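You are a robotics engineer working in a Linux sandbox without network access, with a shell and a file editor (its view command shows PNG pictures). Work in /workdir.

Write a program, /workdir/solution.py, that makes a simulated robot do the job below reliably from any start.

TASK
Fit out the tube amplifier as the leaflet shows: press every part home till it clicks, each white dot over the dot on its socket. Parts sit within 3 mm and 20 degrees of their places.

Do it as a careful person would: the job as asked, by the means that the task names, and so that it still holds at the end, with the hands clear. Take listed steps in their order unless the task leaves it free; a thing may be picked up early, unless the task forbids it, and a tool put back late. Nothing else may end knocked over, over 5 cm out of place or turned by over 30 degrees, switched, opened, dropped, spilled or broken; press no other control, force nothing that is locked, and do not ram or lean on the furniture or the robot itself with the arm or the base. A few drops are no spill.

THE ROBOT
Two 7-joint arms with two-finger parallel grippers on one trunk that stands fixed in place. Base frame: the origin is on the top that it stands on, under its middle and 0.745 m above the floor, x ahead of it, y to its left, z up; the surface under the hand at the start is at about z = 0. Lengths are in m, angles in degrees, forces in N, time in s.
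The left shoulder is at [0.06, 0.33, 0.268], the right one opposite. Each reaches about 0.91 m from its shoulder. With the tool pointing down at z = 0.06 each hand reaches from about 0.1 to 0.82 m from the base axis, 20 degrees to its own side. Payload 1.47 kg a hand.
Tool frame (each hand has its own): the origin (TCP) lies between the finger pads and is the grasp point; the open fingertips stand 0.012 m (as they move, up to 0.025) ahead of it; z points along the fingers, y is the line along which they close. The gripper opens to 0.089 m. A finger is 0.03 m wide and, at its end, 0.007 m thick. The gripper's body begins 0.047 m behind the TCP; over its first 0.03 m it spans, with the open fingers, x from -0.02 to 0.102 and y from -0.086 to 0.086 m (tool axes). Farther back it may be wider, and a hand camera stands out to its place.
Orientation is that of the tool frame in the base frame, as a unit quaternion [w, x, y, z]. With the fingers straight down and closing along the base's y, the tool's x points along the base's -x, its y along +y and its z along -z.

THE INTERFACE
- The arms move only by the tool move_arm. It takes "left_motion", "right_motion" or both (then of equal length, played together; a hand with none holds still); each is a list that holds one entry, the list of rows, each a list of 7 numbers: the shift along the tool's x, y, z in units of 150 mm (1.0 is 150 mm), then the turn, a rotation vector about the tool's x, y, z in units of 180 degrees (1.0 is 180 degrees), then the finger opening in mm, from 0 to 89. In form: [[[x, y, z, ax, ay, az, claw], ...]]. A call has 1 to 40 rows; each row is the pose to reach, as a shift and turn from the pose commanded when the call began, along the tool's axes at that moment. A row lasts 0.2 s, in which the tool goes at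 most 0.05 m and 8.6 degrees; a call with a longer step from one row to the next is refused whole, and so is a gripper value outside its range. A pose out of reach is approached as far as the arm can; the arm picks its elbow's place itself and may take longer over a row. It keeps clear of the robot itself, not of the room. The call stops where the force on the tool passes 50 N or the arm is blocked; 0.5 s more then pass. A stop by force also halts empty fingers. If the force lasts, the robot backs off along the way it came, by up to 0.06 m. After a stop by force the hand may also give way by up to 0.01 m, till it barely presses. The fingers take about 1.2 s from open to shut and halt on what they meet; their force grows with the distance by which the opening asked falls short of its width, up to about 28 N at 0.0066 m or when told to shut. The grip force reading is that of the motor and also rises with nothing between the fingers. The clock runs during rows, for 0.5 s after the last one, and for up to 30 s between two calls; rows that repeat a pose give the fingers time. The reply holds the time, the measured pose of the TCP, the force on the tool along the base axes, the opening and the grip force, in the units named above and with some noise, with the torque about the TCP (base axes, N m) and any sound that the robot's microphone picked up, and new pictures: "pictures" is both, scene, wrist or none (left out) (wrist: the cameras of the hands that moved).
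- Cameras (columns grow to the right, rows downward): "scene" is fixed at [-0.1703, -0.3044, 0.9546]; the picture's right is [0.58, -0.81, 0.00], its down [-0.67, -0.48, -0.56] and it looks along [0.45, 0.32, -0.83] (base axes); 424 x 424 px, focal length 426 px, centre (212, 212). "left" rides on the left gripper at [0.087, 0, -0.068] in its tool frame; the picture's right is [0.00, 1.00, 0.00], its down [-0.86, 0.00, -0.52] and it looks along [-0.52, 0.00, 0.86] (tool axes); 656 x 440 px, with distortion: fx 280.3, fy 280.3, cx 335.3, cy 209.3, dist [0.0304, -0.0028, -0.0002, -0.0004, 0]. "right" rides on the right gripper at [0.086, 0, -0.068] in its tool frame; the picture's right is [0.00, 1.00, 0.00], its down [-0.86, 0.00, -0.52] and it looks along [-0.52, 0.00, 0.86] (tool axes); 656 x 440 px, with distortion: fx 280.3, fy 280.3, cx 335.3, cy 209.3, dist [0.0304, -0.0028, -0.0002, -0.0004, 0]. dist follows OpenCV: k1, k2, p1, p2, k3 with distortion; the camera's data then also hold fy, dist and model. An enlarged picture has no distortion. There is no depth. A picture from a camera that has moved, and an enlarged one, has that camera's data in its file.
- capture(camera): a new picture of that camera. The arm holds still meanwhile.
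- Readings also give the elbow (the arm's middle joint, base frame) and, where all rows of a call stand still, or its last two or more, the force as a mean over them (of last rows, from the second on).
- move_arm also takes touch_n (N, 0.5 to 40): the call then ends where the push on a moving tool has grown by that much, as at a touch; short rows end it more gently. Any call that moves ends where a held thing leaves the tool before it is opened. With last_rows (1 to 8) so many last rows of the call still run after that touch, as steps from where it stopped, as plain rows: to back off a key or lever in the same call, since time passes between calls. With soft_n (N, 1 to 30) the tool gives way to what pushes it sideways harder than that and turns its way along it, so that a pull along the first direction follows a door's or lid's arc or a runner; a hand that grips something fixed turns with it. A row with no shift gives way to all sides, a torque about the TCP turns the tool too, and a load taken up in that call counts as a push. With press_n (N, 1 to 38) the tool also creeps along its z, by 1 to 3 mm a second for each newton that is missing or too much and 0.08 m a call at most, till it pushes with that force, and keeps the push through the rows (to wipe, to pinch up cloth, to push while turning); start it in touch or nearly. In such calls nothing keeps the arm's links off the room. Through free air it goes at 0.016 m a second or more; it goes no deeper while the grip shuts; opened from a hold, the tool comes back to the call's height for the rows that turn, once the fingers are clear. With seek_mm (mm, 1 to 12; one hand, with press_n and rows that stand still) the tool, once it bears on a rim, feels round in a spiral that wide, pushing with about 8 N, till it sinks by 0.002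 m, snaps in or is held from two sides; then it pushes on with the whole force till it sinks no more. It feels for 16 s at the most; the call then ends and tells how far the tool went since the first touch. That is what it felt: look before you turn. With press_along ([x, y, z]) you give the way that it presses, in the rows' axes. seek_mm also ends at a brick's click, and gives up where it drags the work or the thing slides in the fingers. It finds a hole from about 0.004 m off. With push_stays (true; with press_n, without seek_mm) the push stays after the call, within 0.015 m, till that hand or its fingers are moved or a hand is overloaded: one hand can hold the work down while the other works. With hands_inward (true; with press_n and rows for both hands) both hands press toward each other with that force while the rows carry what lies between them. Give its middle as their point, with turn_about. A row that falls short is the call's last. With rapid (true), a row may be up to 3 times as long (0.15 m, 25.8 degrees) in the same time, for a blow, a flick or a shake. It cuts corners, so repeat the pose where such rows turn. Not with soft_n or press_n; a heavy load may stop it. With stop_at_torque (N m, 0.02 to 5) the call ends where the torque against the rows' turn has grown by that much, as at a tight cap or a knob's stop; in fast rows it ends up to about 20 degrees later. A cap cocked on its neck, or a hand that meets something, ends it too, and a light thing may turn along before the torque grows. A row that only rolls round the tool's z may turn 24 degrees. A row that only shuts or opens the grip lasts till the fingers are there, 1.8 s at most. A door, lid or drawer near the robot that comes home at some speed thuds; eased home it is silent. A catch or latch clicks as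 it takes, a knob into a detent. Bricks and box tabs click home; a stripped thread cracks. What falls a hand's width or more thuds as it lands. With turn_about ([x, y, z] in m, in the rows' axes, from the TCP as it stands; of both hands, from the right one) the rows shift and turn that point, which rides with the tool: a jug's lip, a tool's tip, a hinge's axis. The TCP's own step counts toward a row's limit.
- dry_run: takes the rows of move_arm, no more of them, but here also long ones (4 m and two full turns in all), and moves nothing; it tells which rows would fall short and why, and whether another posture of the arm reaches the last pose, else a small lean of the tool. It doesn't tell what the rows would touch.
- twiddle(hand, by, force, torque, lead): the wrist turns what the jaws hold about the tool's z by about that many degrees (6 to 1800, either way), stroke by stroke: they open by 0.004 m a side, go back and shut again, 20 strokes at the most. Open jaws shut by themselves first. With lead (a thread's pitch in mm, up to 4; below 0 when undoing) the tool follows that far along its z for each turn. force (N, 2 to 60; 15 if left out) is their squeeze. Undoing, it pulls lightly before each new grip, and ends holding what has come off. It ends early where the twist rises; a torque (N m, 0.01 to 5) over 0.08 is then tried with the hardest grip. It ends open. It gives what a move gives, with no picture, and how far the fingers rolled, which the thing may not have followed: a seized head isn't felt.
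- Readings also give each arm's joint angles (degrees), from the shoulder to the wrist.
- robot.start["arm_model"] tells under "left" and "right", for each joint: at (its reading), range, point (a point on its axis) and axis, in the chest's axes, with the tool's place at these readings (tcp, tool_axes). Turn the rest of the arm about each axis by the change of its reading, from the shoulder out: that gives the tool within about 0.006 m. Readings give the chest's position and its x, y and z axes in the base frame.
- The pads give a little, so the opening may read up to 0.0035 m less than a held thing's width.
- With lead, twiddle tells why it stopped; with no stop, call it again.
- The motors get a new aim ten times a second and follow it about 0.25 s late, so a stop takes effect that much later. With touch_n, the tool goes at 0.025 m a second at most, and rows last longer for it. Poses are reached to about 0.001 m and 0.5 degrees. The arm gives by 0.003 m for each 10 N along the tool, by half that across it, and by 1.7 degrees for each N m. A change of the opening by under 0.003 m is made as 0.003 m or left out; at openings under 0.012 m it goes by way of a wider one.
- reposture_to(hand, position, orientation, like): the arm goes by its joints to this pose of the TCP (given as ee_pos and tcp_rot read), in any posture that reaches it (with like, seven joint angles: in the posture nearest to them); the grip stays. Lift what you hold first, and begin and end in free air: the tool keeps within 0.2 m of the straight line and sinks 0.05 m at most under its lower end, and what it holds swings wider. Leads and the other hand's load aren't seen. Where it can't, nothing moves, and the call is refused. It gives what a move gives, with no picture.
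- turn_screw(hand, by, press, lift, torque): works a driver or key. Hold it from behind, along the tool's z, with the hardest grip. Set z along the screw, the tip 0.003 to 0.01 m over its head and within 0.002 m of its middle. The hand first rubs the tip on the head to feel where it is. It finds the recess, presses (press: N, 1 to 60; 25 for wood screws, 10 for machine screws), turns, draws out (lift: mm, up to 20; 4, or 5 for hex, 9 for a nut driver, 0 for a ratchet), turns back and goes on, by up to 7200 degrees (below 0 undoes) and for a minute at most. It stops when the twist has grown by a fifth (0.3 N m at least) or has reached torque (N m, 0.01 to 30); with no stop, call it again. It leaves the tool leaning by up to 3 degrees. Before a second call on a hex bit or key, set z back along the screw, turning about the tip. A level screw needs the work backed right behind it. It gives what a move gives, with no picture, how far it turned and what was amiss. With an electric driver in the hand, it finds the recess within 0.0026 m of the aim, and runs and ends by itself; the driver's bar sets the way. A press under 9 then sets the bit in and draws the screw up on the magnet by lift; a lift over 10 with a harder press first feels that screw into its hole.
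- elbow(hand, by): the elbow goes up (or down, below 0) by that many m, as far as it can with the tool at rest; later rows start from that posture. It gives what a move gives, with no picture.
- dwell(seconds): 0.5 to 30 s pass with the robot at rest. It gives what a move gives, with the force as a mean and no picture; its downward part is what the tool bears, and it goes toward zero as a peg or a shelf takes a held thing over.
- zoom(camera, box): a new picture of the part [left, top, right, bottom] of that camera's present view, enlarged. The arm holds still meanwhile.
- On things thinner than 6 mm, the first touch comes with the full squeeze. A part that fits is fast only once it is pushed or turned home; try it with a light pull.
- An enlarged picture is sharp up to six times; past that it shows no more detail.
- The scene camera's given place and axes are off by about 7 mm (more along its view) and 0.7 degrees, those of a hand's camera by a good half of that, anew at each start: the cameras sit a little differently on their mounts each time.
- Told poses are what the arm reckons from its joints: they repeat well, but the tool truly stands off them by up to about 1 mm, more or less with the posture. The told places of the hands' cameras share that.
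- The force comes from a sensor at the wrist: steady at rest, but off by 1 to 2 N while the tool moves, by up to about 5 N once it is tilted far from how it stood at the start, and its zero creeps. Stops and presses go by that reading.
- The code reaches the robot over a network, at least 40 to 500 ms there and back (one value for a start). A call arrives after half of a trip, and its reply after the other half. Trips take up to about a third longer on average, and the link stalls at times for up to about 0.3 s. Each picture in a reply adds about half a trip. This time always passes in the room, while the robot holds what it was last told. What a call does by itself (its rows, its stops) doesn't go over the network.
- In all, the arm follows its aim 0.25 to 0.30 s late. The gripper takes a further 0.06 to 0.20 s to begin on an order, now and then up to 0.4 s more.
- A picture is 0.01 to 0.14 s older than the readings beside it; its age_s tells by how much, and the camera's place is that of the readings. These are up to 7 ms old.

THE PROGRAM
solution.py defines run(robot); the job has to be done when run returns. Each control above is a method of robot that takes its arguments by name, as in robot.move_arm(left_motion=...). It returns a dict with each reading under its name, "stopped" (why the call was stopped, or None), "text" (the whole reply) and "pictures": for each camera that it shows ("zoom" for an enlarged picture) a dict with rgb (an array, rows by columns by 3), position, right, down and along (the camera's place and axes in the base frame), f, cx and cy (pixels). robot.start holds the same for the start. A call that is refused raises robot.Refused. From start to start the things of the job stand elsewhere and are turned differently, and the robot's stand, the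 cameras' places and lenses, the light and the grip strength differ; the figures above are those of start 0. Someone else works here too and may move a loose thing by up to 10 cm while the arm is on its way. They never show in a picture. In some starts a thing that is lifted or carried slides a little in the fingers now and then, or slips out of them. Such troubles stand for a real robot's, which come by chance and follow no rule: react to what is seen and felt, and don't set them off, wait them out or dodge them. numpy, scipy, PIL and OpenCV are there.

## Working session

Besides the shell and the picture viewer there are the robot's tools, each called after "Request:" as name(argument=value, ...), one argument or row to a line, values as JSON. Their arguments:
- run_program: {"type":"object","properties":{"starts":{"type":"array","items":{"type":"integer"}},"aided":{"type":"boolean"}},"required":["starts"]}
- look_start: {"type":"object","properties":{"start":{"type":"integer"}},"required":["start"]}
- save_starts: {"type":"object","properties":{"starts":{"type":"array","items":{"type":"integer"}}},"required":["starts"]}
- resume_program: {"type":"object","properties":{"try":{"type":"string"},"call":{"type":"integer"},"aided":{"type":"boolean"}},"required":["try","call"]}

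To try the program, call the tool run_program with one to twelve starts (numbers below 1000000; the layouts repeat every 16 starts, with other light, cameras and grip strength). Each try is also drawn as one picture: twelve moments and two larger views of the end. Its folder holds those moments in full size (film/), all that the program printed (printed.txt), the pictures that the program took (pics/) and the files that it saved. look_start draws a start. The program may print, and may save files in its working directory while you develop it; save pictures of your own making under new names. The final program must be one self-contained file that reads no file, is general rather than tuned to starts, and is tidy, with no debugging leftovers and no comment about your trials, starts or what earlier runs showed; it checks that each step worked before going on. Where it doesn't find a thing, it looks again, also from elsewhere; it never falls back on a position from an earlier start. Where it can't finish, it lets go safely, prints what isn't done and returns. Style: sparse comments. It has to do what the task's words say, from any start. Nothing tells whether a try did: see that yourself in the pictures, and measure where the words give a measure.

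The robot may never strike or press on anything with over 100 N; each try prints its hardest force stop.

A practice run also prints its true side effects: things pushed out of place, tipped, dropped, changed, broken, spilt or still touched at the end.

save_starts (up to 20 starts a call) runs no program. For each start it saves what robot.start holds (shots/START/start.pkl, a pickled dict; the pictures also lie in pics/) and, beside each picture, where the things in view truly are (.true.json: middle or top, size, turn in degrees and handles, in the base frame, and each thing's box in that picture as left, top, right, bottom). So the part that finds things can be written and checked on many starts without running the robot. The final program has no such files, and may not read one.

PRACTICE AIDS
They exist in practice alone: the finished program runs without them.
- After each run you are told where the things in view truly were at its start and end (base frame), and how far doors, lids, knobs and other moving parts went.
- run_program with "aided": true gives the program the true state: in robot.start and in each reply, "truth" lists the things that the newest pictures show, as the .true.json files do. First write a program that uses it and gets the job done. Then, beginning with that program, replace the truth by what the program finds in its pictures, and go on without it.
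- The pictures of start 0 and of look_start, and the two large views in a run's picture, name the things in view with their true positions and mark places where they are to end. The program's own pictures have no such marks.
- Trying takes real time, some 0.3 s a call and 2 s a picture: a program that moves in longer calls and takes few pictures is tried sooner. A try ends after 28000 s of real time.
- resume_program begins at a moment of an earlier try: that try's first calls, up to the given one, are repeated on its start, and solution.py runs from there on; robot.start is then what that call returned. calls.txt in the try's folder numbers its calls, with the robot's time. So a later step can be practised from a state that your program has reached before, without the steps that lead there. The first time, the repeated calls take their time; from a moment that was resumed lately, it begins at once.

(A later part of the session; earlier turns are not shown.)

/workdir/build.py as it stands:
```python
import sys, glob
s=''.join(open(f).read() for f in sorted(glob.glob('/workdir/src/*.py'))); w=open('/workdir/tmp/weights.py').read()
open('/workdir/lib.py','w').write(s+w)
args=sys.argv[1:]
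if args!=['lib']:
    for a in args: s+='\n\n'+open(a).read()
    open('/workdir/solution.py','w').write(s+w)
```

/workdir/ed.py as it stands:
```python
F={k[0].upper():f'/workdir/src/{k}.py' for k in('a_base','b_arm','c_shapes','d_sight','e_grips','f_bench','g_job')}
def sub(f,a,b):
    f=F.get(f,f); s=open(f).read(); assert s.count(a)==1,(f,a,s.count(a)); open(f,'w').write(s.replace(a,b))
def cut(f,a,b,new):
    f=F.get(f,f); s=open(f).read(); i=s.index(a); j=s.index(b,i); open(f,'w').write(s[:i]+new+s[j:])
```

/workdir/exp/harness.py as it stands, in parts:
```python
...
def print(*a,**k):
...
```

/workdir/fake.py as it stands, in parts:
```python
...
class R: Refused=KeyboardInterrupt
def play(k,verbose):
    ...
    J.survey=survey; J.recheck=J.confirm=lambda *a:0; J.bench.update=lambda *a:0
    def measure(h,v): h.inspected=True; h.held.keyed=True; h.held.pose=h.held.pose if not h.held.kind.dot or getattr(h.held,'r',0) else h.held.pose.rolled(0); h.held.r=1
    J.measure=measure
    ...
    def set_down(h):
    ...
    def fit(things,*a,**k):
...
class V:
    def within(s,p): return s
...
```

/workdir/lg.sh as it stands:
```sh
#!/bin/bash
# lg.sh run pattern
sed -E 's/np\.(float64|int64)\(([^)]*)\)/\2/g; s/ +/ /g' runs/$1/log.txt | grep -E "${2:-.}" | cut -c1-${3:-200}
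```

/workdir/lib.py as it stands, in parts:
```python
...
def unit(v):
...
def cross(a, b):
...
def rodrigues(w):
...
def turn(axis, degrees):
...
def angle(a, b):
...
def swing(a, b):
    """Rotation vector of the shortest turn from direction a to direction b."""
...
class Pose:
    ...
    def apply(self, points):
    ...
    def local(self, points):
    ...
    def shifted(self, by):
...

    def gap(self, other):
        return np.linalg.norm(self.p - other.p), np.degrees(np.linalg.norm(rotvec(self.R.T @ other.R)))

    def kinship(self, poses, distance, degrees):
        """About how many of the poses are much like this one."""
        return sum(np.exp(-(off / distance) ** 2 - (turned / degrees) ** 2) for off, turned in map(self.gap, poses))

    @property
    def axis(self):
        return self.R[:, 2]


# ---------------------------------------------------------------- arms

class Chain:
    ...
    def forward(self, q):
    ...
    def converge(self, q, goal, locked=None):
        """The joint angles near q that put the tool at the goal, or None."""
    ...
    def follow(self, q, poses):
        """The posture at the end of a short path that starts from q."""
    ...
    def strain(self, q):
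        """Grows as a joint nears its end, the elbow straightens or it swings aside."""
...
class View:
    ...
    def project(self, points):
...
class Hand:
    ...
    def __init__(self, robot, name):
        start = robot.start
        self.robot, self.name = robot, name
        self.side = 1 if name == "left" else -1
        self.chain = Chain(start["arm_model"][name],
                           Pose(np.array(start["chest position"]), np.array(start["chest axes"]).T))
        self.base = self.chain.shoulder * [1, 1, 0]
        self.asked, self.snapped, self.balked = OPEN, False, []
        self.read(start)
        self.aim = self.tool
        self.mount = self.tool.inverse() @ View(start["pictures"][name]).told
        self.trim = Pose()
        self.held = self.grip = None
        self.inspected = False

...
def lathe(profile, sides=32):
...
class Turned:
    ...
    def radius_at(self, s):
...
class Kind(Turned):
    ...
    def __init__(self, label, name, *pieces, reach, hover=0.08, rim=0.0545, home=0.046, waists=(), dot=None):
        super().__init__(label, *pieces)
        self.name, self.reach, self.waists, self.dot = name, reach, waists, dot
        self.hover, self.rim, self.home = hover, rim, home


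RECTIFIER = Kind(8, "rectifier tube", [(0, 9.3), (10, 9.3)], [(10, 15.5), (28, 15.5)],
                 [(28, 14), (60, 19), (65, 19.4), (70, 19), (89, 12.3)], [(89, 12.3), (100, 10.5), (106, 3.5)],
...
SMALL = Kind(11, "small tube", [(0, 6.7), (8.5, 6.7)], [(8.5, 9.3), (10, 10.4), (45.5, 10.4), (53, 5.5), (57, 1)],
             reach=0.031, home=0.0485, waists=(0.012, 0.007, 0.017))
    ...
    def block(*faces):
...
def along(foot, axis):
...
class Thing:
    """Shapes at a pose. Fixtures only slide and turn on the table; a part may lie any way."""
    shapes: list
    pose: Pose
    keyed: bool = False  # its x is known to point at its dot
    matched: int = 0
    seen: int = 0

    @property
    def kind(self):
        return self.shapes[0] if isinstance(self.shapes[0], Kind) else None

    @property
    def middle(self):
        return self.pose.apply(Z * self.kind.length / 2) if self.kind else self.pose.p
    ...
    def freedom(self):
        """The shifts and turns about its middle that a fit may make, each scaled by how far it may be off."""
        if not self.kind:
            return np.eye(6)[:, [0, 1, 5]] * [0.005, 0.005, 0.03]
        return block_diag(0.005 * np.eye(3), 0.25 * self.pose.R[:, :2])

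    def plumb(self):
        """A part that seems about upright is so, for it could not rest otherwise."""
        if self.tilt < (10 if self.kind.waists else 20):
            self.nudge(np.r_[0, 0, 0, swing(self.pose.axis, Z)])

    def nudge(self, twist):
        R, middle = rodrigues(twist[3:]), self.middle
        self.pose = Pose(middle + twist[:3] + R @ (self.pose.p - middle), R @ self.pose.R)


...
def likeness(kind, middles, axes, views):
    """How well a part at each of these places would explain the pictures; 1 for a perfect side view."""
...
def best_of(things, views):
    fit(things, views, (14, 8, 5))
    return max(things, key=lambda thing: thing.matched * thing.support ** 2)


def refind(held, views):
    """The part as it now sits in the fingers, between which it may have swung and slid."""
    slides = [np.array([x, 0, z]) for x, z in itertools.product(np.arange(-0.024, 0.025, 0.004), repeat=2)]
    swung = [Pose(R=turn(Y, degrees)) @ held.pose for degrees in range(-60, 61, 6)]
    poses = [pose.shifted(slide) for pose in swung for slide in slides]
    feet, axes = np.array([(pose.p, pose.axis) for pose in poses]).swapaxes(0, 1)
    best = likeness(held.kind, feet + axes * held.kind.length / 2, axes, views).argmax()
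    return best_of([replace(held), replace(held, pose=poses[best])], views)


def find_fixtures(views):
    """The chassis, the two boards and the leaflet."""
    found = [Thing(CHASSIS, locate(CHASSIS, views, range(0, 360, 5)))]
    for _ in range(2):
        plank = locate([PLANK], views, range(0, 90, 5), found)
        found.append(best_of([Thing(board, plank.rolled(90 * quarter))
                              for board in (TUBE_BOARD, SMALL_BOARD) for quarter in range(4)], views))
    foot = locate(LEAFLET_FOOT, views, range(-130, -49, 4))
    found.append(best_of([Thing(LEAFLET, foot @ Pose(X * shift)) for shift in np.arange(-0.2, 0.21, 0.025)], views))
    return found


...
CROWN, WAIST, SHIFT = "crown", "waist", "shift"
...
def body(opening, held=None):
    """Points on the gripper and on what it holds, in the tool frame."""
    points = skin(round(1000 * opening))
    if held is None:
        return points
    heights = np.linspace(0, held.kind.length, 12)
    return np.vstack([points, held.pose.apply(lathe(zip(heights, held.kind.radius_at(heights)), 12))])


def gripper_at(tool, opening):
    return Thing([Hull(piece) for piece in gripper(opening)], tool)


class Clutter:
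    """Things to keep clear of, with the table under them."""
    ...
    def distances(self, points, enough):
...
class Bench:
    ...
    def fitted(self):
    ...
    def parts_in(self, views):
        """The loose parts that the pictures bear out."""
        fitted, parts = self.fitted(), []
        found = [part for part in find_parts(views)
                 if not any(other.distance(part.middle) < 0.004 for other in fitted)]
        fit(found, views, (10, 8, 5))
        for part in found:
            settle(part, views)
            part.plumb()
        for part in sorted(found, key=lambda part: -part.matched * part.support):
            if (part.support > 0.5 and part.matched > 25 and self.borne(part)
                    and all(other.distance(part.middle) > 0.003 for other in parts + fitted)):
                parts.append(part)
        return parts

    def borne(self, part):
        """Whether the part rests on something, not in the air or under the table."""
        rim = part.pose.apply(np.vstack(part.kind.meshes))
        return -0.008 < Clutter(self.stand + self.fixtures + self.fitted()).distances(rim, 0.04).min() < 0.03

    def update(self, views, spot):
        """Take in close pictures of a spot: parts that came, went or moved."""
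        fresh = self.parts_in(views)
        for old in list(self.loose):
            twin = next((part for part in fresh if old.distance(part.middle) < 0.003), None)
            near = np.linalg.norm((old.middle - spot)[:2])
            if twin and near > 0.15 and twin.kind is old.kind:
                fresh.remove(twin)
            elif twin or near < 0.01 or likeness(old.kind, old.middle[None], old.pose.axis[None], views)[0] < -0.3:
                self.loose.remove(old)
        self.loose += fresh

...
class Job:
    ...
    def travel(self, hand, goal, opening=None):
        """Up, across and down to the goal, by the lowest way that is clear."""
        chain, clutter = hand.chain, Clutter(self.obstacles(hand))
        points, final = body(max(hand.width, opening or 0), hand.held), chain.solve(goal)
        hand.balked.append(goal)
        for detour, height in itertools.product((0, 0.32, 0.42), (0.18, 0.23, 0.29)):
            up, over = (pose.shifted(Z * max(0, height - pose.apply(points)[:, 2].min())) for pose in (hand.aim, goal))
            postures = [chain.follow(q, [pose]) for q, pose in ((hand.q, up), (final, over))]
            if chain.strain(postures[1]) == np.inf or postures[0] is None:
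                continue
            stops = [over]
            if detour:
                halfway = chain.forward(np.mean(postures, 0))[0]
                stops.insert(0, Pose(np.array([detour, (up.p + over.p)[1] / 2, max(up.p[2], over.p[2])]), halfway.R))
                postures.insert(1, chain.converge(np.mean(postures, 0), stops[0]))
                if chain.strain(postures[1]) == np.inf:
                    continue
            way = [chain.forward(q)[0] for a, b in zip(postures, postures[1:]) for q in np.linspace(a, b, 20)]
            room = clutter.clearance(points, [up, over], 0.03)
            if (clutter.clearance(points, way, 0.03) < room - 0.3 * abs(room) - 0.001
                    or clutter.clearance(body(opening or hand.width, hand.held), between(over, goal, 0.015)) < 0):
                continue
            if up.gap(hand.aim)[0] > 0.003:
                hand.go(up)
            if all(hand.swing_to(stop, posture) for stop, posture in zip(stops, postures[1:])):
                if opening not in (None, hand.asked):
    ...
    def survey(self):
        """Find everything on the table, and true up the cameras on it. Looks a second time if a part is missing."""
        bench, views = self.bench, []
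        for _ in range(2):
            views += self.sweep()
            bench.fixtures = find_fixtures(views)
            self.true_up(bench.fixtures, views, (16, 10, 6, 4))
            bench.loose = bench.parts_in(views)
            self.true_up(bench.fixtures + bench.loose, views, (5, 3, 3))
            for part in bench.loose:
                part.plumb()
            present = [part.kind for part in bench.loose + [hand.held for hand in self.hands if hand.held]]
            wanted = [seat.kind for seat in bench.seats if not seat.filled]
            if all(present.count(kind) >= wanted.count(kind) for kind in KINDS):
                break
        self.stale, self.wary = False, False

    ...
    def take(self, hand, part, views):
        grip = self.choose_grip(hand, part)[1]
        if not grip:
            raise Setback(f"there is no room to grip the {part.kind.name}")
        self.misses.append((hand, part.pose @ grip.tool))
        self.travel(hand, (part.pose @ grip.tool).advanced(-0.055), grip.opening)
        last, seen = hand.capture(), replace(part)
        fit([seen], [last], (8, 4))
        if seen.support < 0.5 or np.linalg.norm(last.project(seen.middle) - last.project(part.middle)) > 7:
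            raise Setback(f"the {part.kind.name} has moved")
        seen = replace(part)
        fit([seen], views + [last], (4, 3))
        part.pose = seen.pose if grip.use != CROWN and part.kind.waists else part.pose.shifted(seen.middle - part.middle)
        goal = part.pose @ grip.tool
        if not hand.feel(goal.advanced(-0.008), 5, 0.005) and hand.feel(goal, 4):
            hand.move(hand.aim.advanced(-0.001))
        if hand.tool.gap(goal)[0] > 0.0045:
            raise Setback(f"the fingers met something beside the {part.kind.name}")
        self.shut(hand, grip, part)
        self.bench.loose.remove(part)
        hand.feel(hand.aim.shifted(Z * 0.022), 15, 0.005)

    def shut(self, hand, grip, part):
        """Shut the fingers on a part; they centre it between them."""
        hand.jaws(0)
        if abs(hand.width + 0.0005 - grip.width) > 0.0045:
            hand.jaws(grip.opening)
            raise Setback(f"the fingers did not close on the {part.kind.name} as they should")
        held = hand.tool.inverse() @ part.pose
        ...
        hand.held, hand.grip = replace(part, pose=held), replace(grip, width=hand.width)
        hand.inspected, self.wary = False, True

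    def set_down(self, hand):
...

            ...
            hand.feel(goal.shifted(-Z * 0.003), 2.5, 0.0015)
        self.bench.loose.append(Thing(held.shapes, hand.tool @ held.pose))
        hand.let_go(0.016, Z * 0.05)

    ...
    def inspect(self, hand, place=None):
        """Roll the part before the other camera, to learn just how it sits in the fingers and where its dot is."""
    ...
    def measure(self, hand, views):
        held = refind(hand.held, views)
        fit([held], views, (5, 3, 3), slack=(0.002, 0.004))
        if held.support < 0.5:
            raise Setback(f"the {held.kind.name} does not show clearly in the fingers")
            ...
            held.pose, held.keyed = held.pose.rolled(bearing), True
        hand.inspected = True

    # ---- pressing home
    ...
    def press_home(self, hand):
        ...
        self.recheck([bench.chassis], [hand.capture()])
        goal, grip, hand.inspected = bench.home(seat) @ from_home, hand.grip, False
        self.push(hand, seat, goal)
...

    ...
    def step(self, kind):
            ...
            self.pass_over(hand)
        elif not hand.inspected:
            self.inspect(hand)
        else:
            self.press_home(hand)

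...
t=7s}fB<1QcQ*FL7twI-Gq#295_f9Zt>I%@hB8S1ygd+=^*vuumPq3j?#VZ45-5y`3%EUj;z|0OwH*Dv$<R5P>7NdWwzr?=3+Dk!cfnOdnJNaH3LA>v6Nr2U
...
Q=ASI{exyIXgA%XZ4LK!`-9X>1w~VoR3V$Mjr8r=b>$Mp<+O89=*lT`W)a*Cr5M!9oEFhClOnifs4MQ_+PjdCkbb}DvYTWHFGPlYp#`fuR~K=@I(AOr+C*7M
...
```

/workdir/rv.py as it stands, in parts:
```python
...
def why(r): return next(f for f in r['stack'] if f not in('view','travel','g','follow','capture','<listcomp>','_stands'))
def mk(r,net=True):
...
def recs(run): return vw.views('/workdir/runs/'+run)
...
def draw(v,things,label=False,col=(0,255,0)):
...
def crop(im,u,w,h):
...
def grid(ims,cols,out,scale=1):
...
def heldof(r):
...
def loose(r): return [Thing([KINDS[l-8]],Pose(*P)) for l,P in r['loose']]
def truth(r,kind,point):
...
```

```bash
cd /workdir && ./lg.sh 029_start70 . 170 | cut -d']' -f2- | grep -vE "fetch|take|pass_over|press_home|width|grip " | head -70; echo; ./lg.sh 029_start64 . 200 | head -64 | grep -vE "fetch|take|width"
```

```text
 survey
 found [1, 4, 2, 3, 3, 3, 1] fix [(0, 0.95), (2, 0.96), (1, 0.95), (3, 0.64)] trim [[-1.1, 2.3, 1.0], [-2.4, -2.2, -4.7]]
 recheck [(0.84, 228, 1.6), (0.81, 31, 1.2), (0.96, 575, 0.3)]
 before true-est [-0.3 -0.6 -0.9] tilt 0 0 yaw -71.0 -139
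 refind [ 0.7 0.1 2.6 -0.6 -0.1 2.6] 0.69 238
 dot 69 106
 held foot [ 0.4 0. 78.1] tilt [-0.4 -0.2] 0.82
 held true-est [-0.2 1.7 1. ] tilt 45 45 yaw 171.0 164
 seat left (-0.11, -0.044) try 1 tool x -55 chassis -91 lean 0.4
 hover true-est [-0.5 0.5 2. ] tilt 1 0 yaw -92.0 -92
 heard: snap
 bear 57.0:-0 54.4:-0 53.1:2 52.6:4 51.9:6 51.1:10 49.9:11 49.4:15 49.1:18 48.8:20 48.5:23/3 48.0:24/3 47.6:28 42.5:22~2.1
 pushed None True [-1.4 3.6 2.9]
 home true-est [-1.1 0.6 0.5] tilt 2 0 yaw -91.0 -91
 recheck [(0.98, 93, 2.1), (0.0, 0, 0.0), (0.95, 665, 0.5)]
 before true-est [-0.9 0.7 -3.9] tilt 90 84 yaw -42.0 -46
 refind [-2.6 4.2 2.1 -2.3 0.6 7.2] 0.57 70
 ** Setback: the capacitor sits askew in the fingers
 refind [-0.8 1.2 0.1 -0.7 -0.8 0.7] 0.6 72
 before true-est [-3. 2.1 -1.1] tilt 47 45 yaw 175.0 179
 refind [-5. -1.6 0.2 -1.4 0.6 0.4] 0.69 285
 dot -13 162
 held foot [-5.5 -1.7 73.9] tilt [3.4 1.8] 0.7
 held true-est [-0.1 1.6 -1.7] tilt 42 42 yaw -25.0 -43
 recheck [(0.99, 389, 2.8)]
 seat right (0.11, -0.044) try 1 tool x 101 chassis -92 lean 3.9
 hover true-est [ 0.4 -0. -2.3] tilt 1 0 yaw -89.0 -92
 heard: snap
 bear 57.2:-0 57.1:5 55.1:7 53.9:7/3 53.3:11/6 53.0:14/8 52.1:18/9 51.6:14/8 48.5:18/11
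 pushed None True [-0.4 0.1 0. ]
 home true-est [-0.3 -0.6 0.5] tilt 1 0 yaw -90.0 -92
 recheck [(0.69, 358, 1.0), (0.92, 58, 4.7), (0.92, 521, 0.7)]
 before true-est [-1. -0.6 -0.7] tilt 87 87 yaw 155.0 153
 refind [-1.2 -0.6 -2.8 -1.1 1.5 2.2] 0.75 77
 before true-est [-1. -0.5 -0.5] tilt 44 45 yaw -156.0 -180
 refind [-0.7 0.6 -2.7 -0.8 -1.2 -2.7] 0.63 279
 dot 28 108
 held foot [-1. 0.7 78.1] tilt [ 0.1 -1. ] 0.63
 held true-est [ 0.3 1.5 -1.8] tilt 46 46 yaw 2.0 -1
 seat right (0, 0.008) try 1 tool x 60 chassis -91 lean 1.0
 hover true-est [ 0. 0.3 -2.9] tilt 0 0 yaw -88.0 -91
 heard: snap
 bear 55.8:-0 54.2:0 52.8:0 50.4:-0 50.3:4 50.5:6/4 50.3:9/4 50.2:12/4 49.0:15/6
 pushed None True [-0.1 0.5 -0.7]
 home true-est [-0.2 -0.3 0. ] tilt 0 0 yaw -88.0 -91
 before true-est [-0.4 0.1 -1.9] tilt 0 0 yaw -85.0 -46
 refind [-0. -0.1 1.5 -0.3 -0.2 1.5] 0.51 214
 dot -43 112
 held foot [ 0. -0.1 86.3] tilt [0.1 0. ] 0.71
 held true-est [-0.3 -0.4 -0.2] tilt 45 45 yaw 68.0 76
 recheck [(0.97, 194, 1.7)]
 seat left (-0.108, 0.008) try 1 tool x 56 chassis -91 lean 0.1
 hover true-est [-0.8 0.5 -0.9] tilt 0 0 yaw -88.0 -92
 heard: snap
 bear 56.4:0~1.0 54.7:0 52.0:0 50.5:0 48.4:1 48.3:6/4 48.3:7/4 48.2:11/5 48.1:16/7 47.1:19/10
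 pushed None True [-0.8 3.9 0.8]
 home true-est [-0.4 1.3 0.5] tilt 0 0 yaw -88.0 -91
 recheck [(0.9, 375, 1.0), (0.93, 42, 4.1), (0.97, 618, 1.0)]
 before true-est [-1.3 0.5 -3.7] tilt 0 0 yaw -47.0 -40
 refind [-0.5 -0.2 4.1 -0.5 0.7 4.1] 0.56 259
 dot -7 102
 held foot [-0.4 -0.2 88.8] tilt [-0.1 0.3] 0.7
 held true-est [-0. 0.1 -0.8] tilt 45 45 yaw 133.0 115
 seat left (0.108, 0.008) try 1 tool x -85 chassis -92 lean 0.3
 hover true-est [-0.5 0.2 -0.2] tilt 0 0 yaw -92.0 -91
 heard: snap
 bear 57.3:0 54.5:0 52.8:0 50.2:0 49.5:1 47.5:2 47.4:6/3 47.3:9 47.3:11 47.2:16 47.2:18/3 47.2:20/3 47.1:23/4 46.3:24/4
 pushed None True [-1.9 -3.1 -0.8]
 home true-est [-1. -0.5 0.5] tilt 0 0 yaw -92.0 -92
 recheck [(0.92, 92, 2.2), (0.0, 0, 0.0), (0.96, 646, 0.6)]

[0 0s] survey
[38 54s] found [1, 4, 2, 3, 3, 3, 1] fix [(0, 0.96), (2, 0.97), (1, 0.96), (3, 0.81)] trim [[-1.7, -0.4, 9.8], [1.3, -3.1, -3.8]]
[50 78s] grip left shift cost 3.9 lean 15 w 19.0 open 35 F [-0.4 0. 0.1]
[50 78s] before true-est [-0.5 -1. -0.9] tilt 0 0 yaw -167.0 -13
[52 82s] set_down left
[73 120s] grip right crown cost 0.7 lean 0 w 19.0 open 35 F [-0.3 -0.2 0.2]
[73 120s] before true-est [0.9 0.5 3.1] tilt 0 0 yaw -168.0 148
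[85 140s] refind [-2. 2.7 -6. -2.7 0.9 -5.9] 0.93 13
[85 140s] held foot [-0.9 3.5 25. ] tilt [ -7.3 -11.2] 0.89
[85 140s] held true-est [-1.2 4. 0.7] tilt 45 52 yaw -107.0 -132
[85 140s] press_home right
[85 140s] set_down right
[106 175s] grip right crown cost 0.0 lean 0 w 19.0 open 35 F [-0.3 -0.1 0.1]
[106 175s] before true-est [ 0.9 -0.3 2. ] tilt 0 0 yaw -128.0 48
[117 193s] refind [ 0.5 -0.4 -5.3 -8.4 -0. -2.9] 0.88 7
[117 193s] held foot [ 1.6 0.3 22.5] tilt [-34.2 -5.4] 0.9
[117 193s] held true-est [ 3.1 0.8 -2.3] tilt 45 52 yaw 134.0 -87
[117 193s] press_home right
[117 193s] set_down right
[138 228s] grip right crown cost 0.0 lean 0 w 19.0 open 35 F [-0.2 -0.1 0.3]
[138 228s] before true-est [0.7 0.3 2.8] tilt 0 0 yaw 86.0 68
[149 245s] refind [ 2.9 -0.1 -0.5 4.9 -0.5 -0.4] 0.7 7
[149 245s] held foot [ 2.4 0.1 27.6] tilt [10.4 -3. ] 0.5
[149 245s] held true-est [-4.2 -2. 1.6] tilt 45 44 yaw -21.0 -42
[149 245s] press_home right
[153 252s] recheck [(0.94, 473, 2.1)]
[153 252s] seat right (0.11, -0.085) try 1 tool x 76 chassis 176 lean 10.9
[153 252s] hover true-est [-0.3 -4.6 1.1] tilt 11 0 yaw 54.0 46
[164 263s] bear 59.0:0 56.8:0 54.9:0 53.5:1 53.9:4 53.4:6 53.3:7~1.1 53.1:8/5~1.0 53.1:10/7 53.1:11/10~1.1
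[165 264s] pushed FAIL False [-0.2 0.1 0.2]
[165 264s] home true-est [-0.1 -4.4 9.5] tilt 11 0 yaw 54.0 176
[165 264s] ** Setback: the pilot jewel does not go into its socket
[177 286s] refind [-3.9 0.1 -2.5 -6.2 1.2 -2.8] 0.94 15
[177 286s] held foot [-2.5 0.3 25. ] tilt [8. 0.4] 0.7
[177 286s] held true-est [-0. 0.9 1.1] tilt 45 38 yaw 40.0 48
[177 286s] press_home right
[181 293s] seat right (0.11, -0.085) try 2 tool x 67 chassis 176 lean 8.0
[181 293s] hover true-est [-0. 1.4 -0. ] tilt 8 0 yaw 46.0 37
[188 301s] bear 58.8:-0 58.7:3 58.8:4 58.7:8/3 58.7:11/6 58.5:14/7
[196 308s] bear 59.1:-0 58.9:2 58.9:7/3 58.9:10 58.9:13/5
[204 316s] bear 59.1:-0 59.0:4 59.0:6 59.0:9/4 58.9:12/6
[213 324s] bear 59.1:0 58.6:3 58.6:6 58.6:9/4 58.6:11/5 58.8:15/5
[222 333s] bear 58.8:-0 58.2:2 57.7:5 57.3:7/4 56.9:10/6 56.6:13/8~1.1
[239 348s] heard: snap
[239 348s] bear 59.0:0 57.2:-0 54.9:0 52.6:-0 51.6:0 50.1:1 49.3:4 49.1:6 48.9:8 48.8:11/3 48.8:13/4 48.8:17/5 48.7:19/6 47.8:20/6
[240 349s] pushed None True [ 1.7 3.5 -0.6]
[240 349s] home true-est [-0.3 -0.1 -0.5] tilt 0 0 yaw 45.0 176
[250 366s] recheck [(0.89, 342, 1.7), (0.94, 155, 1.3), (0.83, 100, 0.3)]
[256 377s] grip left crown cost 0.0 lean 0 w 24.6 open 41 F [-0.4 0. -0.1]
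[256 377s] before true-est [-0.2 -1. -0. ] tilt 0 0 yaw -24.0 -167
```

```bash
cd /workdir && ./lg.sh 029_start69 . 190 | cut -d']' -f2- | grep -vE "fetch|take|pass_over|press_home|width|refind|recheck|pushed|home true|heard" | head -64; echo; ./lg.sh 029_start71 "grip|before|Setback|short|travel|STOP|set_down|bear" 150 | head -24; tail -1 tmp/net6.log
```

```text
 survey
 found [1, 4, 2, 3, 3, 3, 1] fix [(0, 0.96), (2, 0.96), (1, 0.96), (3, 0.82)] trim [[0.6, 0.6, 4.8], [-0.4, -0.9, 5.1]]
 grip right waist cost 0.3 lean 4 w 20.8 open 37 F [0.1 0.3 0.3]
 before true-est [ 0.2 -0. -3. ] tilt 90 94 yaw -172.0 -172
 ** Setback: the small tube sits askew in the fingers
 grip left crown cost 0.7 lean 45 w 20.8 open 37 F [-0.1 0.5 0.5]
 before true-est [1. 1.8 0.8] tilt 46 45 yaw -118.0 0
 held foot [ 3.3 1.2 57.3] tilt [-5.7 -4.2] 0.53
 held true-est [-0. 0.6 0.7] tilt 51 51 yaw 171.0 -89
 seat left (-0.055, -0.04) try 1 tool x -61 chassis -92 lean 7.1
 hover true-est [-0.7 -0.1 0.5] tilt 4 0 yaw -173.0 -62
 bear 56.0:0 54.4:-0 52.6:2 52.6:6/4 52.3:10/6 47.6:3/6
 grip left waist cost 0.4 lean 0 w 20.8 open 37 F [0.6 0.1 0.3]
 before true-est [ 0.4 0.4 -0.1] tilt 90 90 yaw 122.0 167
 grip right crown cost 0.0 lean 45 w 20.8 open 37 F [0.6 0.5 0.1]
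 before true-est [ 1. 0.2 -0.2] tilt 45 45 yaw 88.0 180
 held foot [ 0.3 -0. 55.9] tilt [-0.7 0.8] 0.7
 held true-est [-1. 1.4 0.9] tilt 45 46 yaw 179.0 -89
 seat right (0.055, -0.04) try 1 tool x -151 chassis -92 lean 1.1
 hover true-est [-2.5 -1.2 -0.3] tilt 1 0 yaw -64.0 28
 bear 56.7:-0 54.4:-0 52.2:0 50.8:0 49.0:2/3 48.9:4/4 48.8:8/5 48.8:13/8 48.6:16/9~1.1 47.7:18/10
 grip right waist cost 1.3 lean 15 w 20.8 open 37 F [-0.1 0.3 0.2]
 before true-est [-0.8 1.1 -2.3] tilt 90 88 yaw -8.0 -7
 grip left crown cost 0.7 lean 45 w 20.8 open 37 F [0.2 0.9 0.4]
 before true-est [ 0. 1.8 -1.2] tilt 47 45 yaw -51.0 -21
 held foot [ 3.1 1.6 57.3] tilt [-12.1 -3.8] 0.62
 held true-est [ 0.6 -2.7 0.5] tilt 46 58 yaw -153.0 -95
 ** Setback: the small tube sits askew in the fingers
 set_down left
 grip left waist cost 0.4 lean 2 w 20.8 open 37 F [0.5 0.2 0.5]
 before true-est [0.2 0.3 0.7] tilt 90 93 yaw 100.0 -80
 ** Setback: the small tube sits askew in the fingers
 grip right crown cost 0.7 lean 45 w 20.8 open 37 F [ 0. -0.8 0.3]
 before true-est [ 2. -2.8 -0.2] tilt 52 45 yaw 139.0 176
 held foot [ 8.9 -0. 55.3] tilt [-16.9 1.6] 0.63
 held true-est [-0.7 2.2 0.5] tilt 58 62 yaw -169.0 -104
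 ** Setback: the small tube sits askew in the fingers
 grip left waist cost 0.6 lean 45 w 20.8 open 37 F [0.2 0.6 0.8]
 before true-est [ 3. 1.2 -2.2] tilt 51 45 yaw 148.0 179
 ** Setback: the small tube sits askew in the fingers
 ** Setback: the small tube sits askew in the fingers
 grip right crown cost 0.0 lean 45 w 20.8 open 37 F [ 0.7 0.6 -0.1]
 before true-est [-2. -0.8 -1.2] tilt 44 45 yaw 143.0 179
 held foot [-0.1 0.1 56.2] tilt [-6. -0.6] 0.7
 held true-est [-0.5 0.5 2.2] tilt 48 51 yaw -148.0 -92
 seat right (0, -0.04) try 1 tool x 99 chassis -92 lean 6.0
 hover true-est [-0.8 2.2 0.7] tilt 3 0 yaw -126.0 -82
 bear 56.9:0 54.6:0 52.9:0 50.7:1 49.1:3/3 49.1:5 48.6:8/5 47.7:12/9~1.0
 grip right waist cost 0.2 lean 19 w 28.0 open 44 F [ 0. 0.7 -0.2]
 before true-est [ 0.1 -0.8 -2.1] tilt 109 109 yaw 69.0 86
 grip left crown cost 0.0 lean 45 w 28.0 open 44 F [0.3 1. 1. ]
 before true-est [-1. 2.4 -0.6] tilt 44 45 yaw -146.0 0
 held foot [-1. -0.5 61.3] tilt [-0.8 -0.2] 0.75
 held true-est [ 0.4 -0.9 -1.4] tilt 45 46 yaw 140.0 -93
 seat left (0, -0.04) try 1 tool x 178 chassis -92 lean 0.8
 hover true-est [-0.3 0.4 -1.9] tilt 1 0 yaw 41.0 178
 bear 57.6:3 54.1:0~1.1 52.0:1 50.0:0 48.4:0 47.9:3 47.8:8/5 47.6:13/8 47.4:17/8 46.8:20/8~1.6 46.5:21/7~1.2 46.0:22/8~1.1
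 grip left waist cost 1.1 lean 17 w 28.0 open 38 F [0.5 0.2 0.6]
 before true-est [ 1. 0.5 -1.9] tilt 90 81 yaw 61.0 -122
 ** Setback: the shield sits askew in the fingers
 grip right crown cost 0.0 lean 45 w 28.0 open 44 F [ 0.4 0.9 -0.4]
 before true-est [ 1. -1.4 -1.6] tilt 40 45 yaw 33.0 160
 held foot [ 3.5 0.4 64.3] tilt [-3.2 -0. ] 0.82
 held true-est [-0.6 0.8 -1.2] tilt 47 48 yaw 136.0 -106

[49 83s] travel right [320. 284. 304.] goal [204. 294. 94.] [-0. -0. -1.] q [ 67. 52. -3. 27. 5. 100. 126.]
[49 83s] ** Setback: the right hand has no clear way to its goal
[59 102s] travel right [284. 274. 324.] goal [204. 293. 96.] [ 0. 0. -1.] q [ 53. 55. 27. 24. 6. 106. -143.]
[59 102s] ** Setback: the right hand has no clear way to its goal
[74 132s] grip left shift cost 3.8 lean 30 w 19.0 open 35 F [ 0.2 0.2 -0.3]
[76 135s] set_down left
[99 174s] grip left crown cost 0.0 lean 0 w 19.0 open 35 F [0. 0. 0.2]
[110 197s] set_down left
[133 236s] grip left crown cost 0.0 lean 0 w 19.0 open 35 F [-0.2 -0.3 0.4]
[144 255s] set_down left
[167 295s] grip left crown cost 0.0 lean 0 w 19.0 open 35 F [-0.2 0.1 0.1]
[178 314s] set_down left
[199 350s] grip left crown cost 0.0 lean 0 w 19.0 open 35 F [0. 0.2 0.1]
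[210 369s] ** Setback: the pilot jewel does not show clearly in the fingers
[219 385s] set_down left
[240 421s] grip left shift cost 3.5 lean 0 w 19.0 open 35 F [0. 0.2 0.1]
[242 425s] set_down left
[263 463s] grip right crown cost 0.0 lean 0 w 19.0 open 35 F [ 0. -0.2 -0.1]
[275 487s] set_down right
[295 521s] ** Setback: the fingers met something beside the pilot jewel
[312 552s] grip left crown cost 0.0 lean 0 w 19.0 open 35 F [ 0. -0.1 0.1]
[334 589s] bear 59.0:0 57.8:3 57.4:6 57.3:9/5 57.0:13/7
[335 590s] ** Setback: the pilot jewel does not go into its socket
[345 606s] set_down left
20500 [0.5342 0.1159 0.1103 0.0713] 3628
```

```bash
cd /workdir && export OMP_NUM_THREADS=1 && cat > tmp/a.py <<'E'
import sys; sys.path.insert(0,'/workdir')
from rv import *
R=recs('029_start69'); ims=[];lb=[]
for r in R:
    h=heldof(r)
    if h and h[2].kind is SMALL and why(r) in('inspect','pass_over') and 150<r['n']<200 and len(ims)<7:
        v=mk(r); t=Thing(h[2].shapes,h[1]@h[2].pose); u=v.project(t.middle); print(r['n'],why(r),np.linalg.norm(t.middle-v.pose.p).round(3))
        ims.append(crop(draw(v,[t]),u,200,220)); lb.append(crop(draw(v,[t],True),u,200,220))
grid(ims+lb,len(ims),'tmp/o.png',1)
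E
python3 tmp/a.py
```

```text
166 pass_over 0.184
167 pass_over 0.127
176 inspect 0.173
178 inspect 0.173
180 inspect 0.173
185 pass_over 0.127
186 pass_over 0.182
```

View /workdir/tmp/o.png

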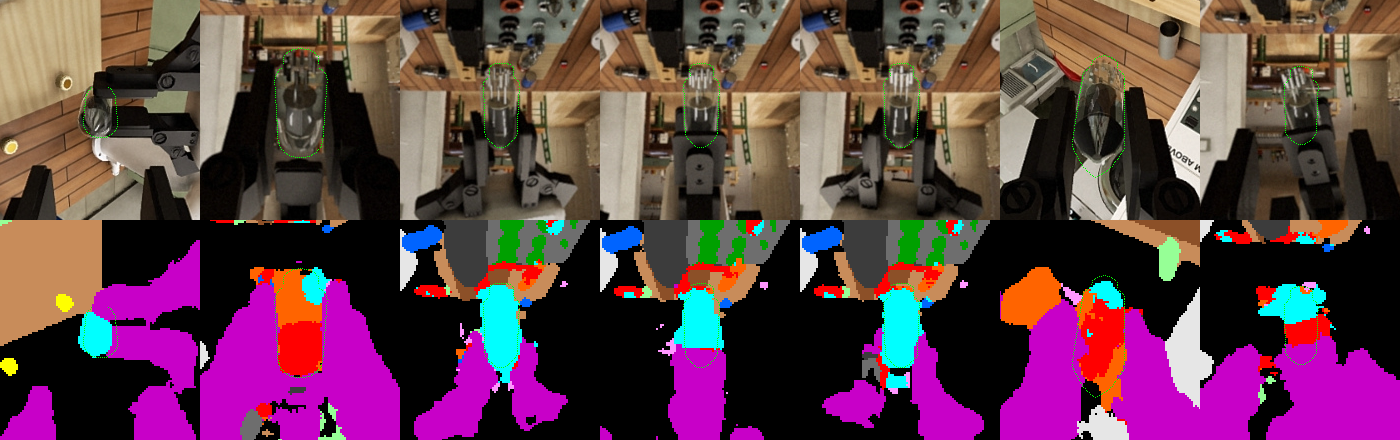

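```bash
cd /workdir && export OMP_NUM_THREADS=1; python3 - <<'E'
from ed import *
sub('D',"""    keyed: bool = False  # its x is known to point at its dot
""","""    keyed: bool = False  # its x is known to point at its dot
    pinched: bool = False  # it sits between the pads, about as the pose in the tool frame says
""")
sub('D',"""        return block_diag(0.005 * np.eye(3), 0.25 * self.pose.R[:, :2])
""","""        if not self.pinched:
            return block_diag(0.005 * np.eye(3), 0.25 * self.pose.R[:, :2])
        turns = np.array([unit(cross(self.pose.axis, Y)) * 0.012, Y * 0.018])
        shifts = [self.pose.axis * 0.003, Y * 0.0002, turns[0] * 0.035]
        return np.block([[np.array(shifts), np.zeros((3, 3))], [np.cross(turns, self.middle - Z * 0.012), turns]]).T
""")
cut('D',"def refind(","def find_fixtures",'''def refind(held, views):
    """The part as it now sits in the fingers: much as it was taken, unless it has plainly swung or slid."""
    slides = [np.array([x, 0, z]) for x, z in itertools.product(np.arange(-0.024, 0.025, 0.004), repeat=2)]
    swung = [Pose(R=turn(Y, degrees)) @ held.pose for degrees in range(-60, 61, 6)]
    poses = [pose.shifted(slide) for pose in swung for slide in slides]
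    feet, axes = np.array([(pose.p, pose.axis) for pose in poses]).swapaxes(0, 1)
    best = likeness(held.kind, feet + axes * held.kind.length / 2, axes, views).argmax()
    stayed, slid = replace(held, pinched=True), replace(held, pose=poses[best], pinched=False)
    fit([slid], views, (10, 8))
    slid.pinched = True
    for guess in stayed, slid:
        fit([guess], [copy.copy(view) for view in views], (8, 5, 3, 3), slack=(0.0006, 0.0015))
    return slid if slid.merit > 1.4 * stayed.merit + 10 else stayed


''')
sub('D',"""    @property
    def tilt(self):""","""    @property
    def merit(self):
        return self.matched * self.support ** 2

    @property
    def tilt(self):""")
sub('D',"return max(things, key=lambda thing: thing.matched * thing.support ** 2)","return max(things, key=lambda thing: thing.merit)")
cut('D',"    def plumb(self):","    def nudge","")
sub('F',"""            part.plumb()
        for part in sorted""","""            self.rest(part)
        for part in sorted""")
cut('F',"    def borne(","    def update",'''    def gap_under(self, part):
        return Clutter(self.stand + self.fixtures + self.fitted()).distances(part.pose.apply(part.kind.surface), 0.04).min()

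    def rest(self, part):
        """A part that seems about upright, or about to touch down, is so, for it could not rest otherwise."""
        if part.tilt < (10 if part.kind.waists else 20):
            part.nudge(np.r_[0, 0, 0, swing(part.pose.axis, Z)])
        gaps = [self.gap_under(replace(part, pose=part.pose.shifted(Z * up))) for up in (0, 0.006, 0.008)]
        if abs(gaps[0]) < 0.006 and gaps[2] - gaps[1] > 0.0015:
            part.pose = part.pose.shifted(Z * (0.006 - gaps[1]))

''')
sub('F',"self.borne(part)","-0.014 < self.gap_under(part) < 0.03")
sub('C',"""        self.hover, self.rim, self.home = hover, rim, home
""","""        self.hover, self.rim, self.home = hover, rim, home
        heights = np.linspace(0, self.length, 20)
        self.surface = lathe(zip(heights, self.radius_at(heights)), 16)
""")
cut('E',"    if held is None:","def gripper_at","""    return points if held is None else np.vstack([points, held.pose.apply(held.kind.surface)])


""")
sub('G',"""            for part in bench.loose:
                part.plumb()
""","""            for part in bench.loose:
                bench.rest(part)
""")
sub('G',"""        part.pose = seen.pose if grip.use != CROWN and part.kind.waists else part.pose.shifted(seen.middle - part.middle)
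""","""        part.pose = seen.pose if grip.use != CROWN and part.kind.waists else part.pose.shifted(seen.middle - part.middle)
        self.bench.rest(part)
""")
sub('G',"hand.inspected, self.wary = False, True","hand.sure, self.wary = not part.kind.waists, True")
sub('G',"        hand.inspected = True\n","        hand.sure = True\n")
sub('G',"hand.grip, hand.inspected =" if 0 else "goal, grip, hand.inspected =","goal, grip, hand.sure =")
sub('G',"""        elif not hand.inspected:
            self.inspect(hand)
        else:
            self.press_home(hand)""","""        elif hand.sure:
            self.press_home(hand)
        elif kind.waists:
            self.inspect(hand)
        else:
            self.set_down(hand)""")
sub('B',"self.inspected = False","self.sure = False")
sub('/workdir/fake.py',"h.inspected=True","h.sure=True")
sub('G',"""        fit([held], views, (5, 3, 3), slack=(0.002, 0.004))
""","")
sub('G',"self.bench.loose.append(Thing(held.shapes, hand.tool @ held.pose))","self.bench.loose.append(Thing(held.shapes, hand.tool @ held.pose))")
cut('G',"        for detour, height in","            way = [chain",'''        detours = None, (0.32, 0, 0.5), (0.42, 0, 0.5), (0.3, 0.4, 1), (0.3, 0.4, 0)
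        for detour, height in itertools.product(detours, (0.18, 0.23, 0.29)):
            up, over = (pose.shifted(Z * max(0, height - pose.apply(points)[:, 2].min())) for pose in (hand.aim, goal))
            postures = [chain.follow(q, [pose]) for q, pose in ((hand.q, up), (final, over))]
            if chain.strain(postures[1]) == np.inf or postures[0] is None:
                continue
            stops = [over]
            if detour:
                x, homeward, share = detour
                halfway = postures[0] + share * (postures[1] - postures[0])
                y = (1 - homeward) * (up.p + over.p)[1] / 2 + homeward * hand.base[1]
                stops.insert(0, Pose(np.array([x, y, max(up.p[2], over.p[2])]), chain.forward(halfway)[0].R))
                postures.insert(1, chain.converge(halfway, stops[0]))
                if chain.strain(postures[1]) == np.inf:
                    continue
''')
E
tail -1 tmp/net6.log; cat > inhand.py <<'E'
"""true in-hand poses from the truth of aided runs"""
from rv import *
from scipy.optimize import least_squares
def sequences(R):
    """groups of consecutive records with the same hold: (why, holder, kind, nominal pose in tool, [records])"""
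    out=[]
    for r in R:
        h=heldof(r); w=why(r)
        if not h or w not in('inspect','pass_over'): continue
        if out and out[-1][0]==w and out[-1][1]==h[0] and r['n']-out[-1][4][-1]['n']<=(2 if w=='inspect' else 1): out[-1][4].append(r)
        else: out.append((w,h[0],h[2].kind,h[2].pose,[r]))
    return out
def true_pose(seq):
    w,name,kind,P,rs=seq; tools=[heldof(r)[1] for r in rs]; T=[truth(r,kind,(t@P).apply(Z*kind.length/2)) for r,t in zip(rs,tools)]
    ok=[(t,k) for t,k in zip(tools,T) if k and np.linalg.norm(t.local(k['centre'])-P.apply(Z*kind.length/2))<.05]
    if len(ok)<(3 if w=='inspect' else 1): return None
    e1=unit(cross(P.axis,Y)); ax=lambda x:rodrigues(e1*x[0]+Y*x[1])@P.axis
    f=lambda x:np.r_[[angle(t.R@ax(x),Z)-k['tilt'] for t,k in ok],np.degrees(x[0])*(.02 if w=='inspect' else .5),np.degrees(x[1])*.02]
    s=least_squares(f,[1e-3,1e-3]); a=ax(s.x); C=np.array([t.local(k['centre']) for t,k in ok])
    if np.abs(s.fun[:len(ok)]).max()>1.2: return None
    if w=='inspect' and len(ok)>2:   # split the arm's own error (fixed in the room) from the offset in the hand
        A=np.vstack([np.c_[np.eye(3),t.R.T] for t,_ in ok]+[np.c_[np.zeros((3,3)),np.eye(3)*.3]]); x=np.linalg.lstsq(A,np.r_[C.ravel(),0,0,0],rcond=None)[0]; c,err=x[:3],x[3:]
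    else: c,err=C.mean(0),np.zeros(3)
    return along(c-a*kind.length/2,a),err
if __name__=='__main__':
    import collections; S=collections.defaultdict(list)
    for run in sys.argv[1:]:
        for seq in sequences(recs(run)):
            w,name,kind,P,rs=seq; t=true_pose(seq)
            if not t or not kind.waists: continue
            T=t[0]; V=[mk(r).within(heldof(r)[1]) for r in rs]; e=refind(Thing([kind],P),V); end=0 if w=='inspect' else 1
            d=lambda Q:np.r_[(Q.apply(Z*kind.length*end)-T.apply(Z*kind.length*end))*1000,angle(Q.axis,T.axis)]
            S[w,kind.name].append(np.r_[d(P),d(e.pose)])
            if len(sys.argv)<4: print(run[-7:],rs[0]['n'],w[:4],kind.name[:5],'nominal',d(P),'est',d(e.pose),round(e.support,2),e.matched)
    for k,v in sorted(S.items()): print(k,len(v),'rms nominal',np.sqrt(np.mean(np.square(v),0))[:4],'est',np.sqrt(np.mean(np.square(v),0))[4:],'max',np.abs(v).max(0)[4:])
E
python3 build.py lib; python3 inhand.py 029_start69 029_start70
```

```text
22000 [0.5123 0.1119 0.1077 0.0702] 3854
start69 59 pass small nominal [-1.4 -0.9 -1.4  4.2] est [-0.2 -1.  -0.3  4.9] 0.92 22
start69 64 pass small nominal [ 1.9  1.  -0.7  1. ] est [ 0.2  0.7 -1.2  1.3] 0.68 32
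start69 74 insp small nominal [-3.1 -0.3  2.2  5.5] est [-1.5 -0.3  0.8  4.1] 0.48 44
start69 113 pass small nominal [ 0.3 -1.1  0.   0.1] est [ 2.1 -1.1 -0.1  0.1] 0.5 15
start69 123 insp small nominal [-1.2  0.   0.   0.1] est [-0.9  0.   0.1  0.3] 0.72 78
start69 166 pass small nominal [ 0.6  0.2 -3.4  2.1] est [ 2.8  0.1 -1.8  0.7] 0.76 26
start69 176 insp small nominal [ 0.4 -1.3  0.   2. ] est [ 0.1 -0.6 -1.1  1.4] 0.56 59
start69 185 pass small nominal [-9.8 -0.5 -0.9 18.2] est [-10.3  -0.7  -3.   17.4] 0.58 22
start69 213 pass small nominal [ 0.2 -0.4  2.   2.8] est [ 1.9 -0.3  1.   2.1] 0.44 14
start69 218 pass small nominal [ 2.1 -2.3 -4.8  7.1] est [ 1.1 -2.1 -3.5  5.7] 0.51 20
start69 228 insp small nominal [-9.1  0.2  2.5 13.4] est [-0.8  0.7 -0.7  5.2] 0.59 59
start69 237 pass small nominal [-0.9  1.5 -1.1  0.9] est [-1.2  1.4 -1.8  1.6] 0.51 39
start69 242 pass small nominal [-17.2  -1.2  -2.   28.1] est [-17.1  -1.2  -2.2  29.1] 0.59 42
start69 253 pass small nominal [-2.7 -0.9 -3.3  5.9] est [-1.1 -0.2 -2.7  5.2] 0.92 23
start69 258 pass small nominal [-3.1  1.6 -3.   6.9] est [-4.4  2.  -3.2  7. ] 0.61 25
start69 263 pass small nominal [-0.1  1.1 -0.4  1.1] est [ 0.3  0.9 -0.5  1. ] 0.41 12
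start69 273 insp small nominal [-0.2 -0.6  0.6  3.1] est [-1.7 -0.7  1.6  4.3] 0.62 65
start69 314 pass shiel nominal [ 1.1 -1.2 -1.2  1. ] est [ 0.1 -0.3 -0.3  2.3] 0.77 77
start69 324 insp shiel nominal [1.1 0.7 1.5 1.1] est [-0.1  0.1 -1.1  1.1] 0.77 110
start69 369 pass shiel nominal [-0.4 -0.9 -7.1  8.9] est [-0.6  0.3  0.4  3.8] 0.66 52
start69 374 pass shiel nominal [-0.1 -0.7 -0.2  4.8] est [ 1.5 -1.2  0.2  5. ] 0.49 57
start69 384 insp shiel nominal [-3.5 -0.7 -0.9  3. ] est [-0.5 -0.4  0.2  1. ] 0.76 140
start69 424 pass shiel nominal [ 1.9 -0.2 -0.8  0.3] est [ 0.5  0.  -0.6  0.6] 0.68 70
start69 434 insp shiel nominal [ 1.  -0.6  1.7  0.2] est [ 0.2 -0.4 -1.2  0.6] 0.57 94
start70 56 insp capac nominal [-0.1  0.1 -1.3  0.1] est [ 0.3 -0.   1.8  0.4] 0.85 305
start70 110 pass capac nominal [ 0.2  0.3 -8.   6.1] est [-2.1  0.8 -0.8  4. ] 0.55 69
start70 115 pass capac nominal [-2.6  2.6 -0.5  2.1] est [-3.8  2.4  0.3  1.3] 0.57 69
start70 125 insp capac nominal [ 5.   1.6 -1.8  3.2] est [ 0.7  0.6 -1.9  0.9] 0.75 312
start70 173 pass recti nominal [ 0.2  0.6 -0.1  0.8] est [-0.4  0.8  1.7  2. ] 0.61 65
start70 183 insp recti nominal [ 1.  -0.5  0.4  0.6] est [ 0.6 -0.2  0.3  0.3] 0.65 298
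start70 229 insp power nominal [-0.3  0.1 -2.3  0.2] est [-0.2 -0.  -0.6  0.2] 0.71 303
start70 275 insp power nominal [ 0.4  0.  -4.2  0.2] est [-0.1 -0.2 -0.1  0.3] 0.72 340
start70 330 pass power nominal [-2.3  0.   0.4  2.3] est [-1.2  0.5  0.3  2.3] 0.62 86
start70 340 insp power nominal [ 0.5 -2.4 -2.2  1.9] est [-0.1 -0.1 -1.6  0.6] 0.9 389
start70 390 pass power nominal [0.5 0.2 3.1 3.2] est [1.2 1.5 0.3 1.5] 0.65 72
start70 400 insp power nominal [ 0.4  1.9 -1.1  2. ] est [ 0.3  0.1 -0.5  0.8] 0.75 311
('inspect', 'capacitor') 2 rms nominal [3.5 1.1 1.6 2.3] est [0.5 0.4 1.9 0.7] max [0.7 0.6 1.9 0.9]
('inspect', 'power tube') 4 rms nominal [0.4 1.5 2.7 1.4] est [0.2 0.1 0.9 0.5] max [0.3 0.2 1.6 0.8]
('inspect', 'rectifier tube') 1 rms nominal [1.  0.5 0.4 0.6] est [0.6 0.2 0.3 0.3] max [0.6 0.2 0.3 0.3]
('inspect', 'shield') 3 rms nominal [2.2 0.7 1.4 1.9] est [0.3 0.3 1.  0.9] max [0.5 0.4 1.2 1.1]
('inspect', 'small tube') 5 rms nominal [4.3 0.7 1.5 6.7] est [1.1 0.5 1.  3.6] max [1.7 0.7 1.6 5.2]
('pass_over', 'capacitor') 2 rms nominal [1.8 1.8 5.7 4.5] est [3.1 1.8 0.6 3. ] max [3.8 2.4 0.8 4. ]
('pass_over', 'power tube') 2 rms nominal [1.6 0.2 2.2 2.8] est [1.2 1.1 0.3 2. ] max [1.2 1.5 0.3 2.3]
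('pass_over', 'rectifier tube') 1 rms nominal [0.2 0.6 0.1 0.8] est [0.4 0.8 1.7 2. ] max [0.4 0.8 1.7 2. ]
('pass_over', 'shield') 4 rms nominal [1.1 0.8 3.6 5.1] est [0.9 0.6 0.4 3.3] max [1.5 1.2 0.6 5. ]
('pass_over', 'small tube') 12 rms nominal [ 5.9  1.2  2.4 10.4] est [ 6.   1.2  2.1 10.4] max [17.1  2.1  3.5 29.1]
```

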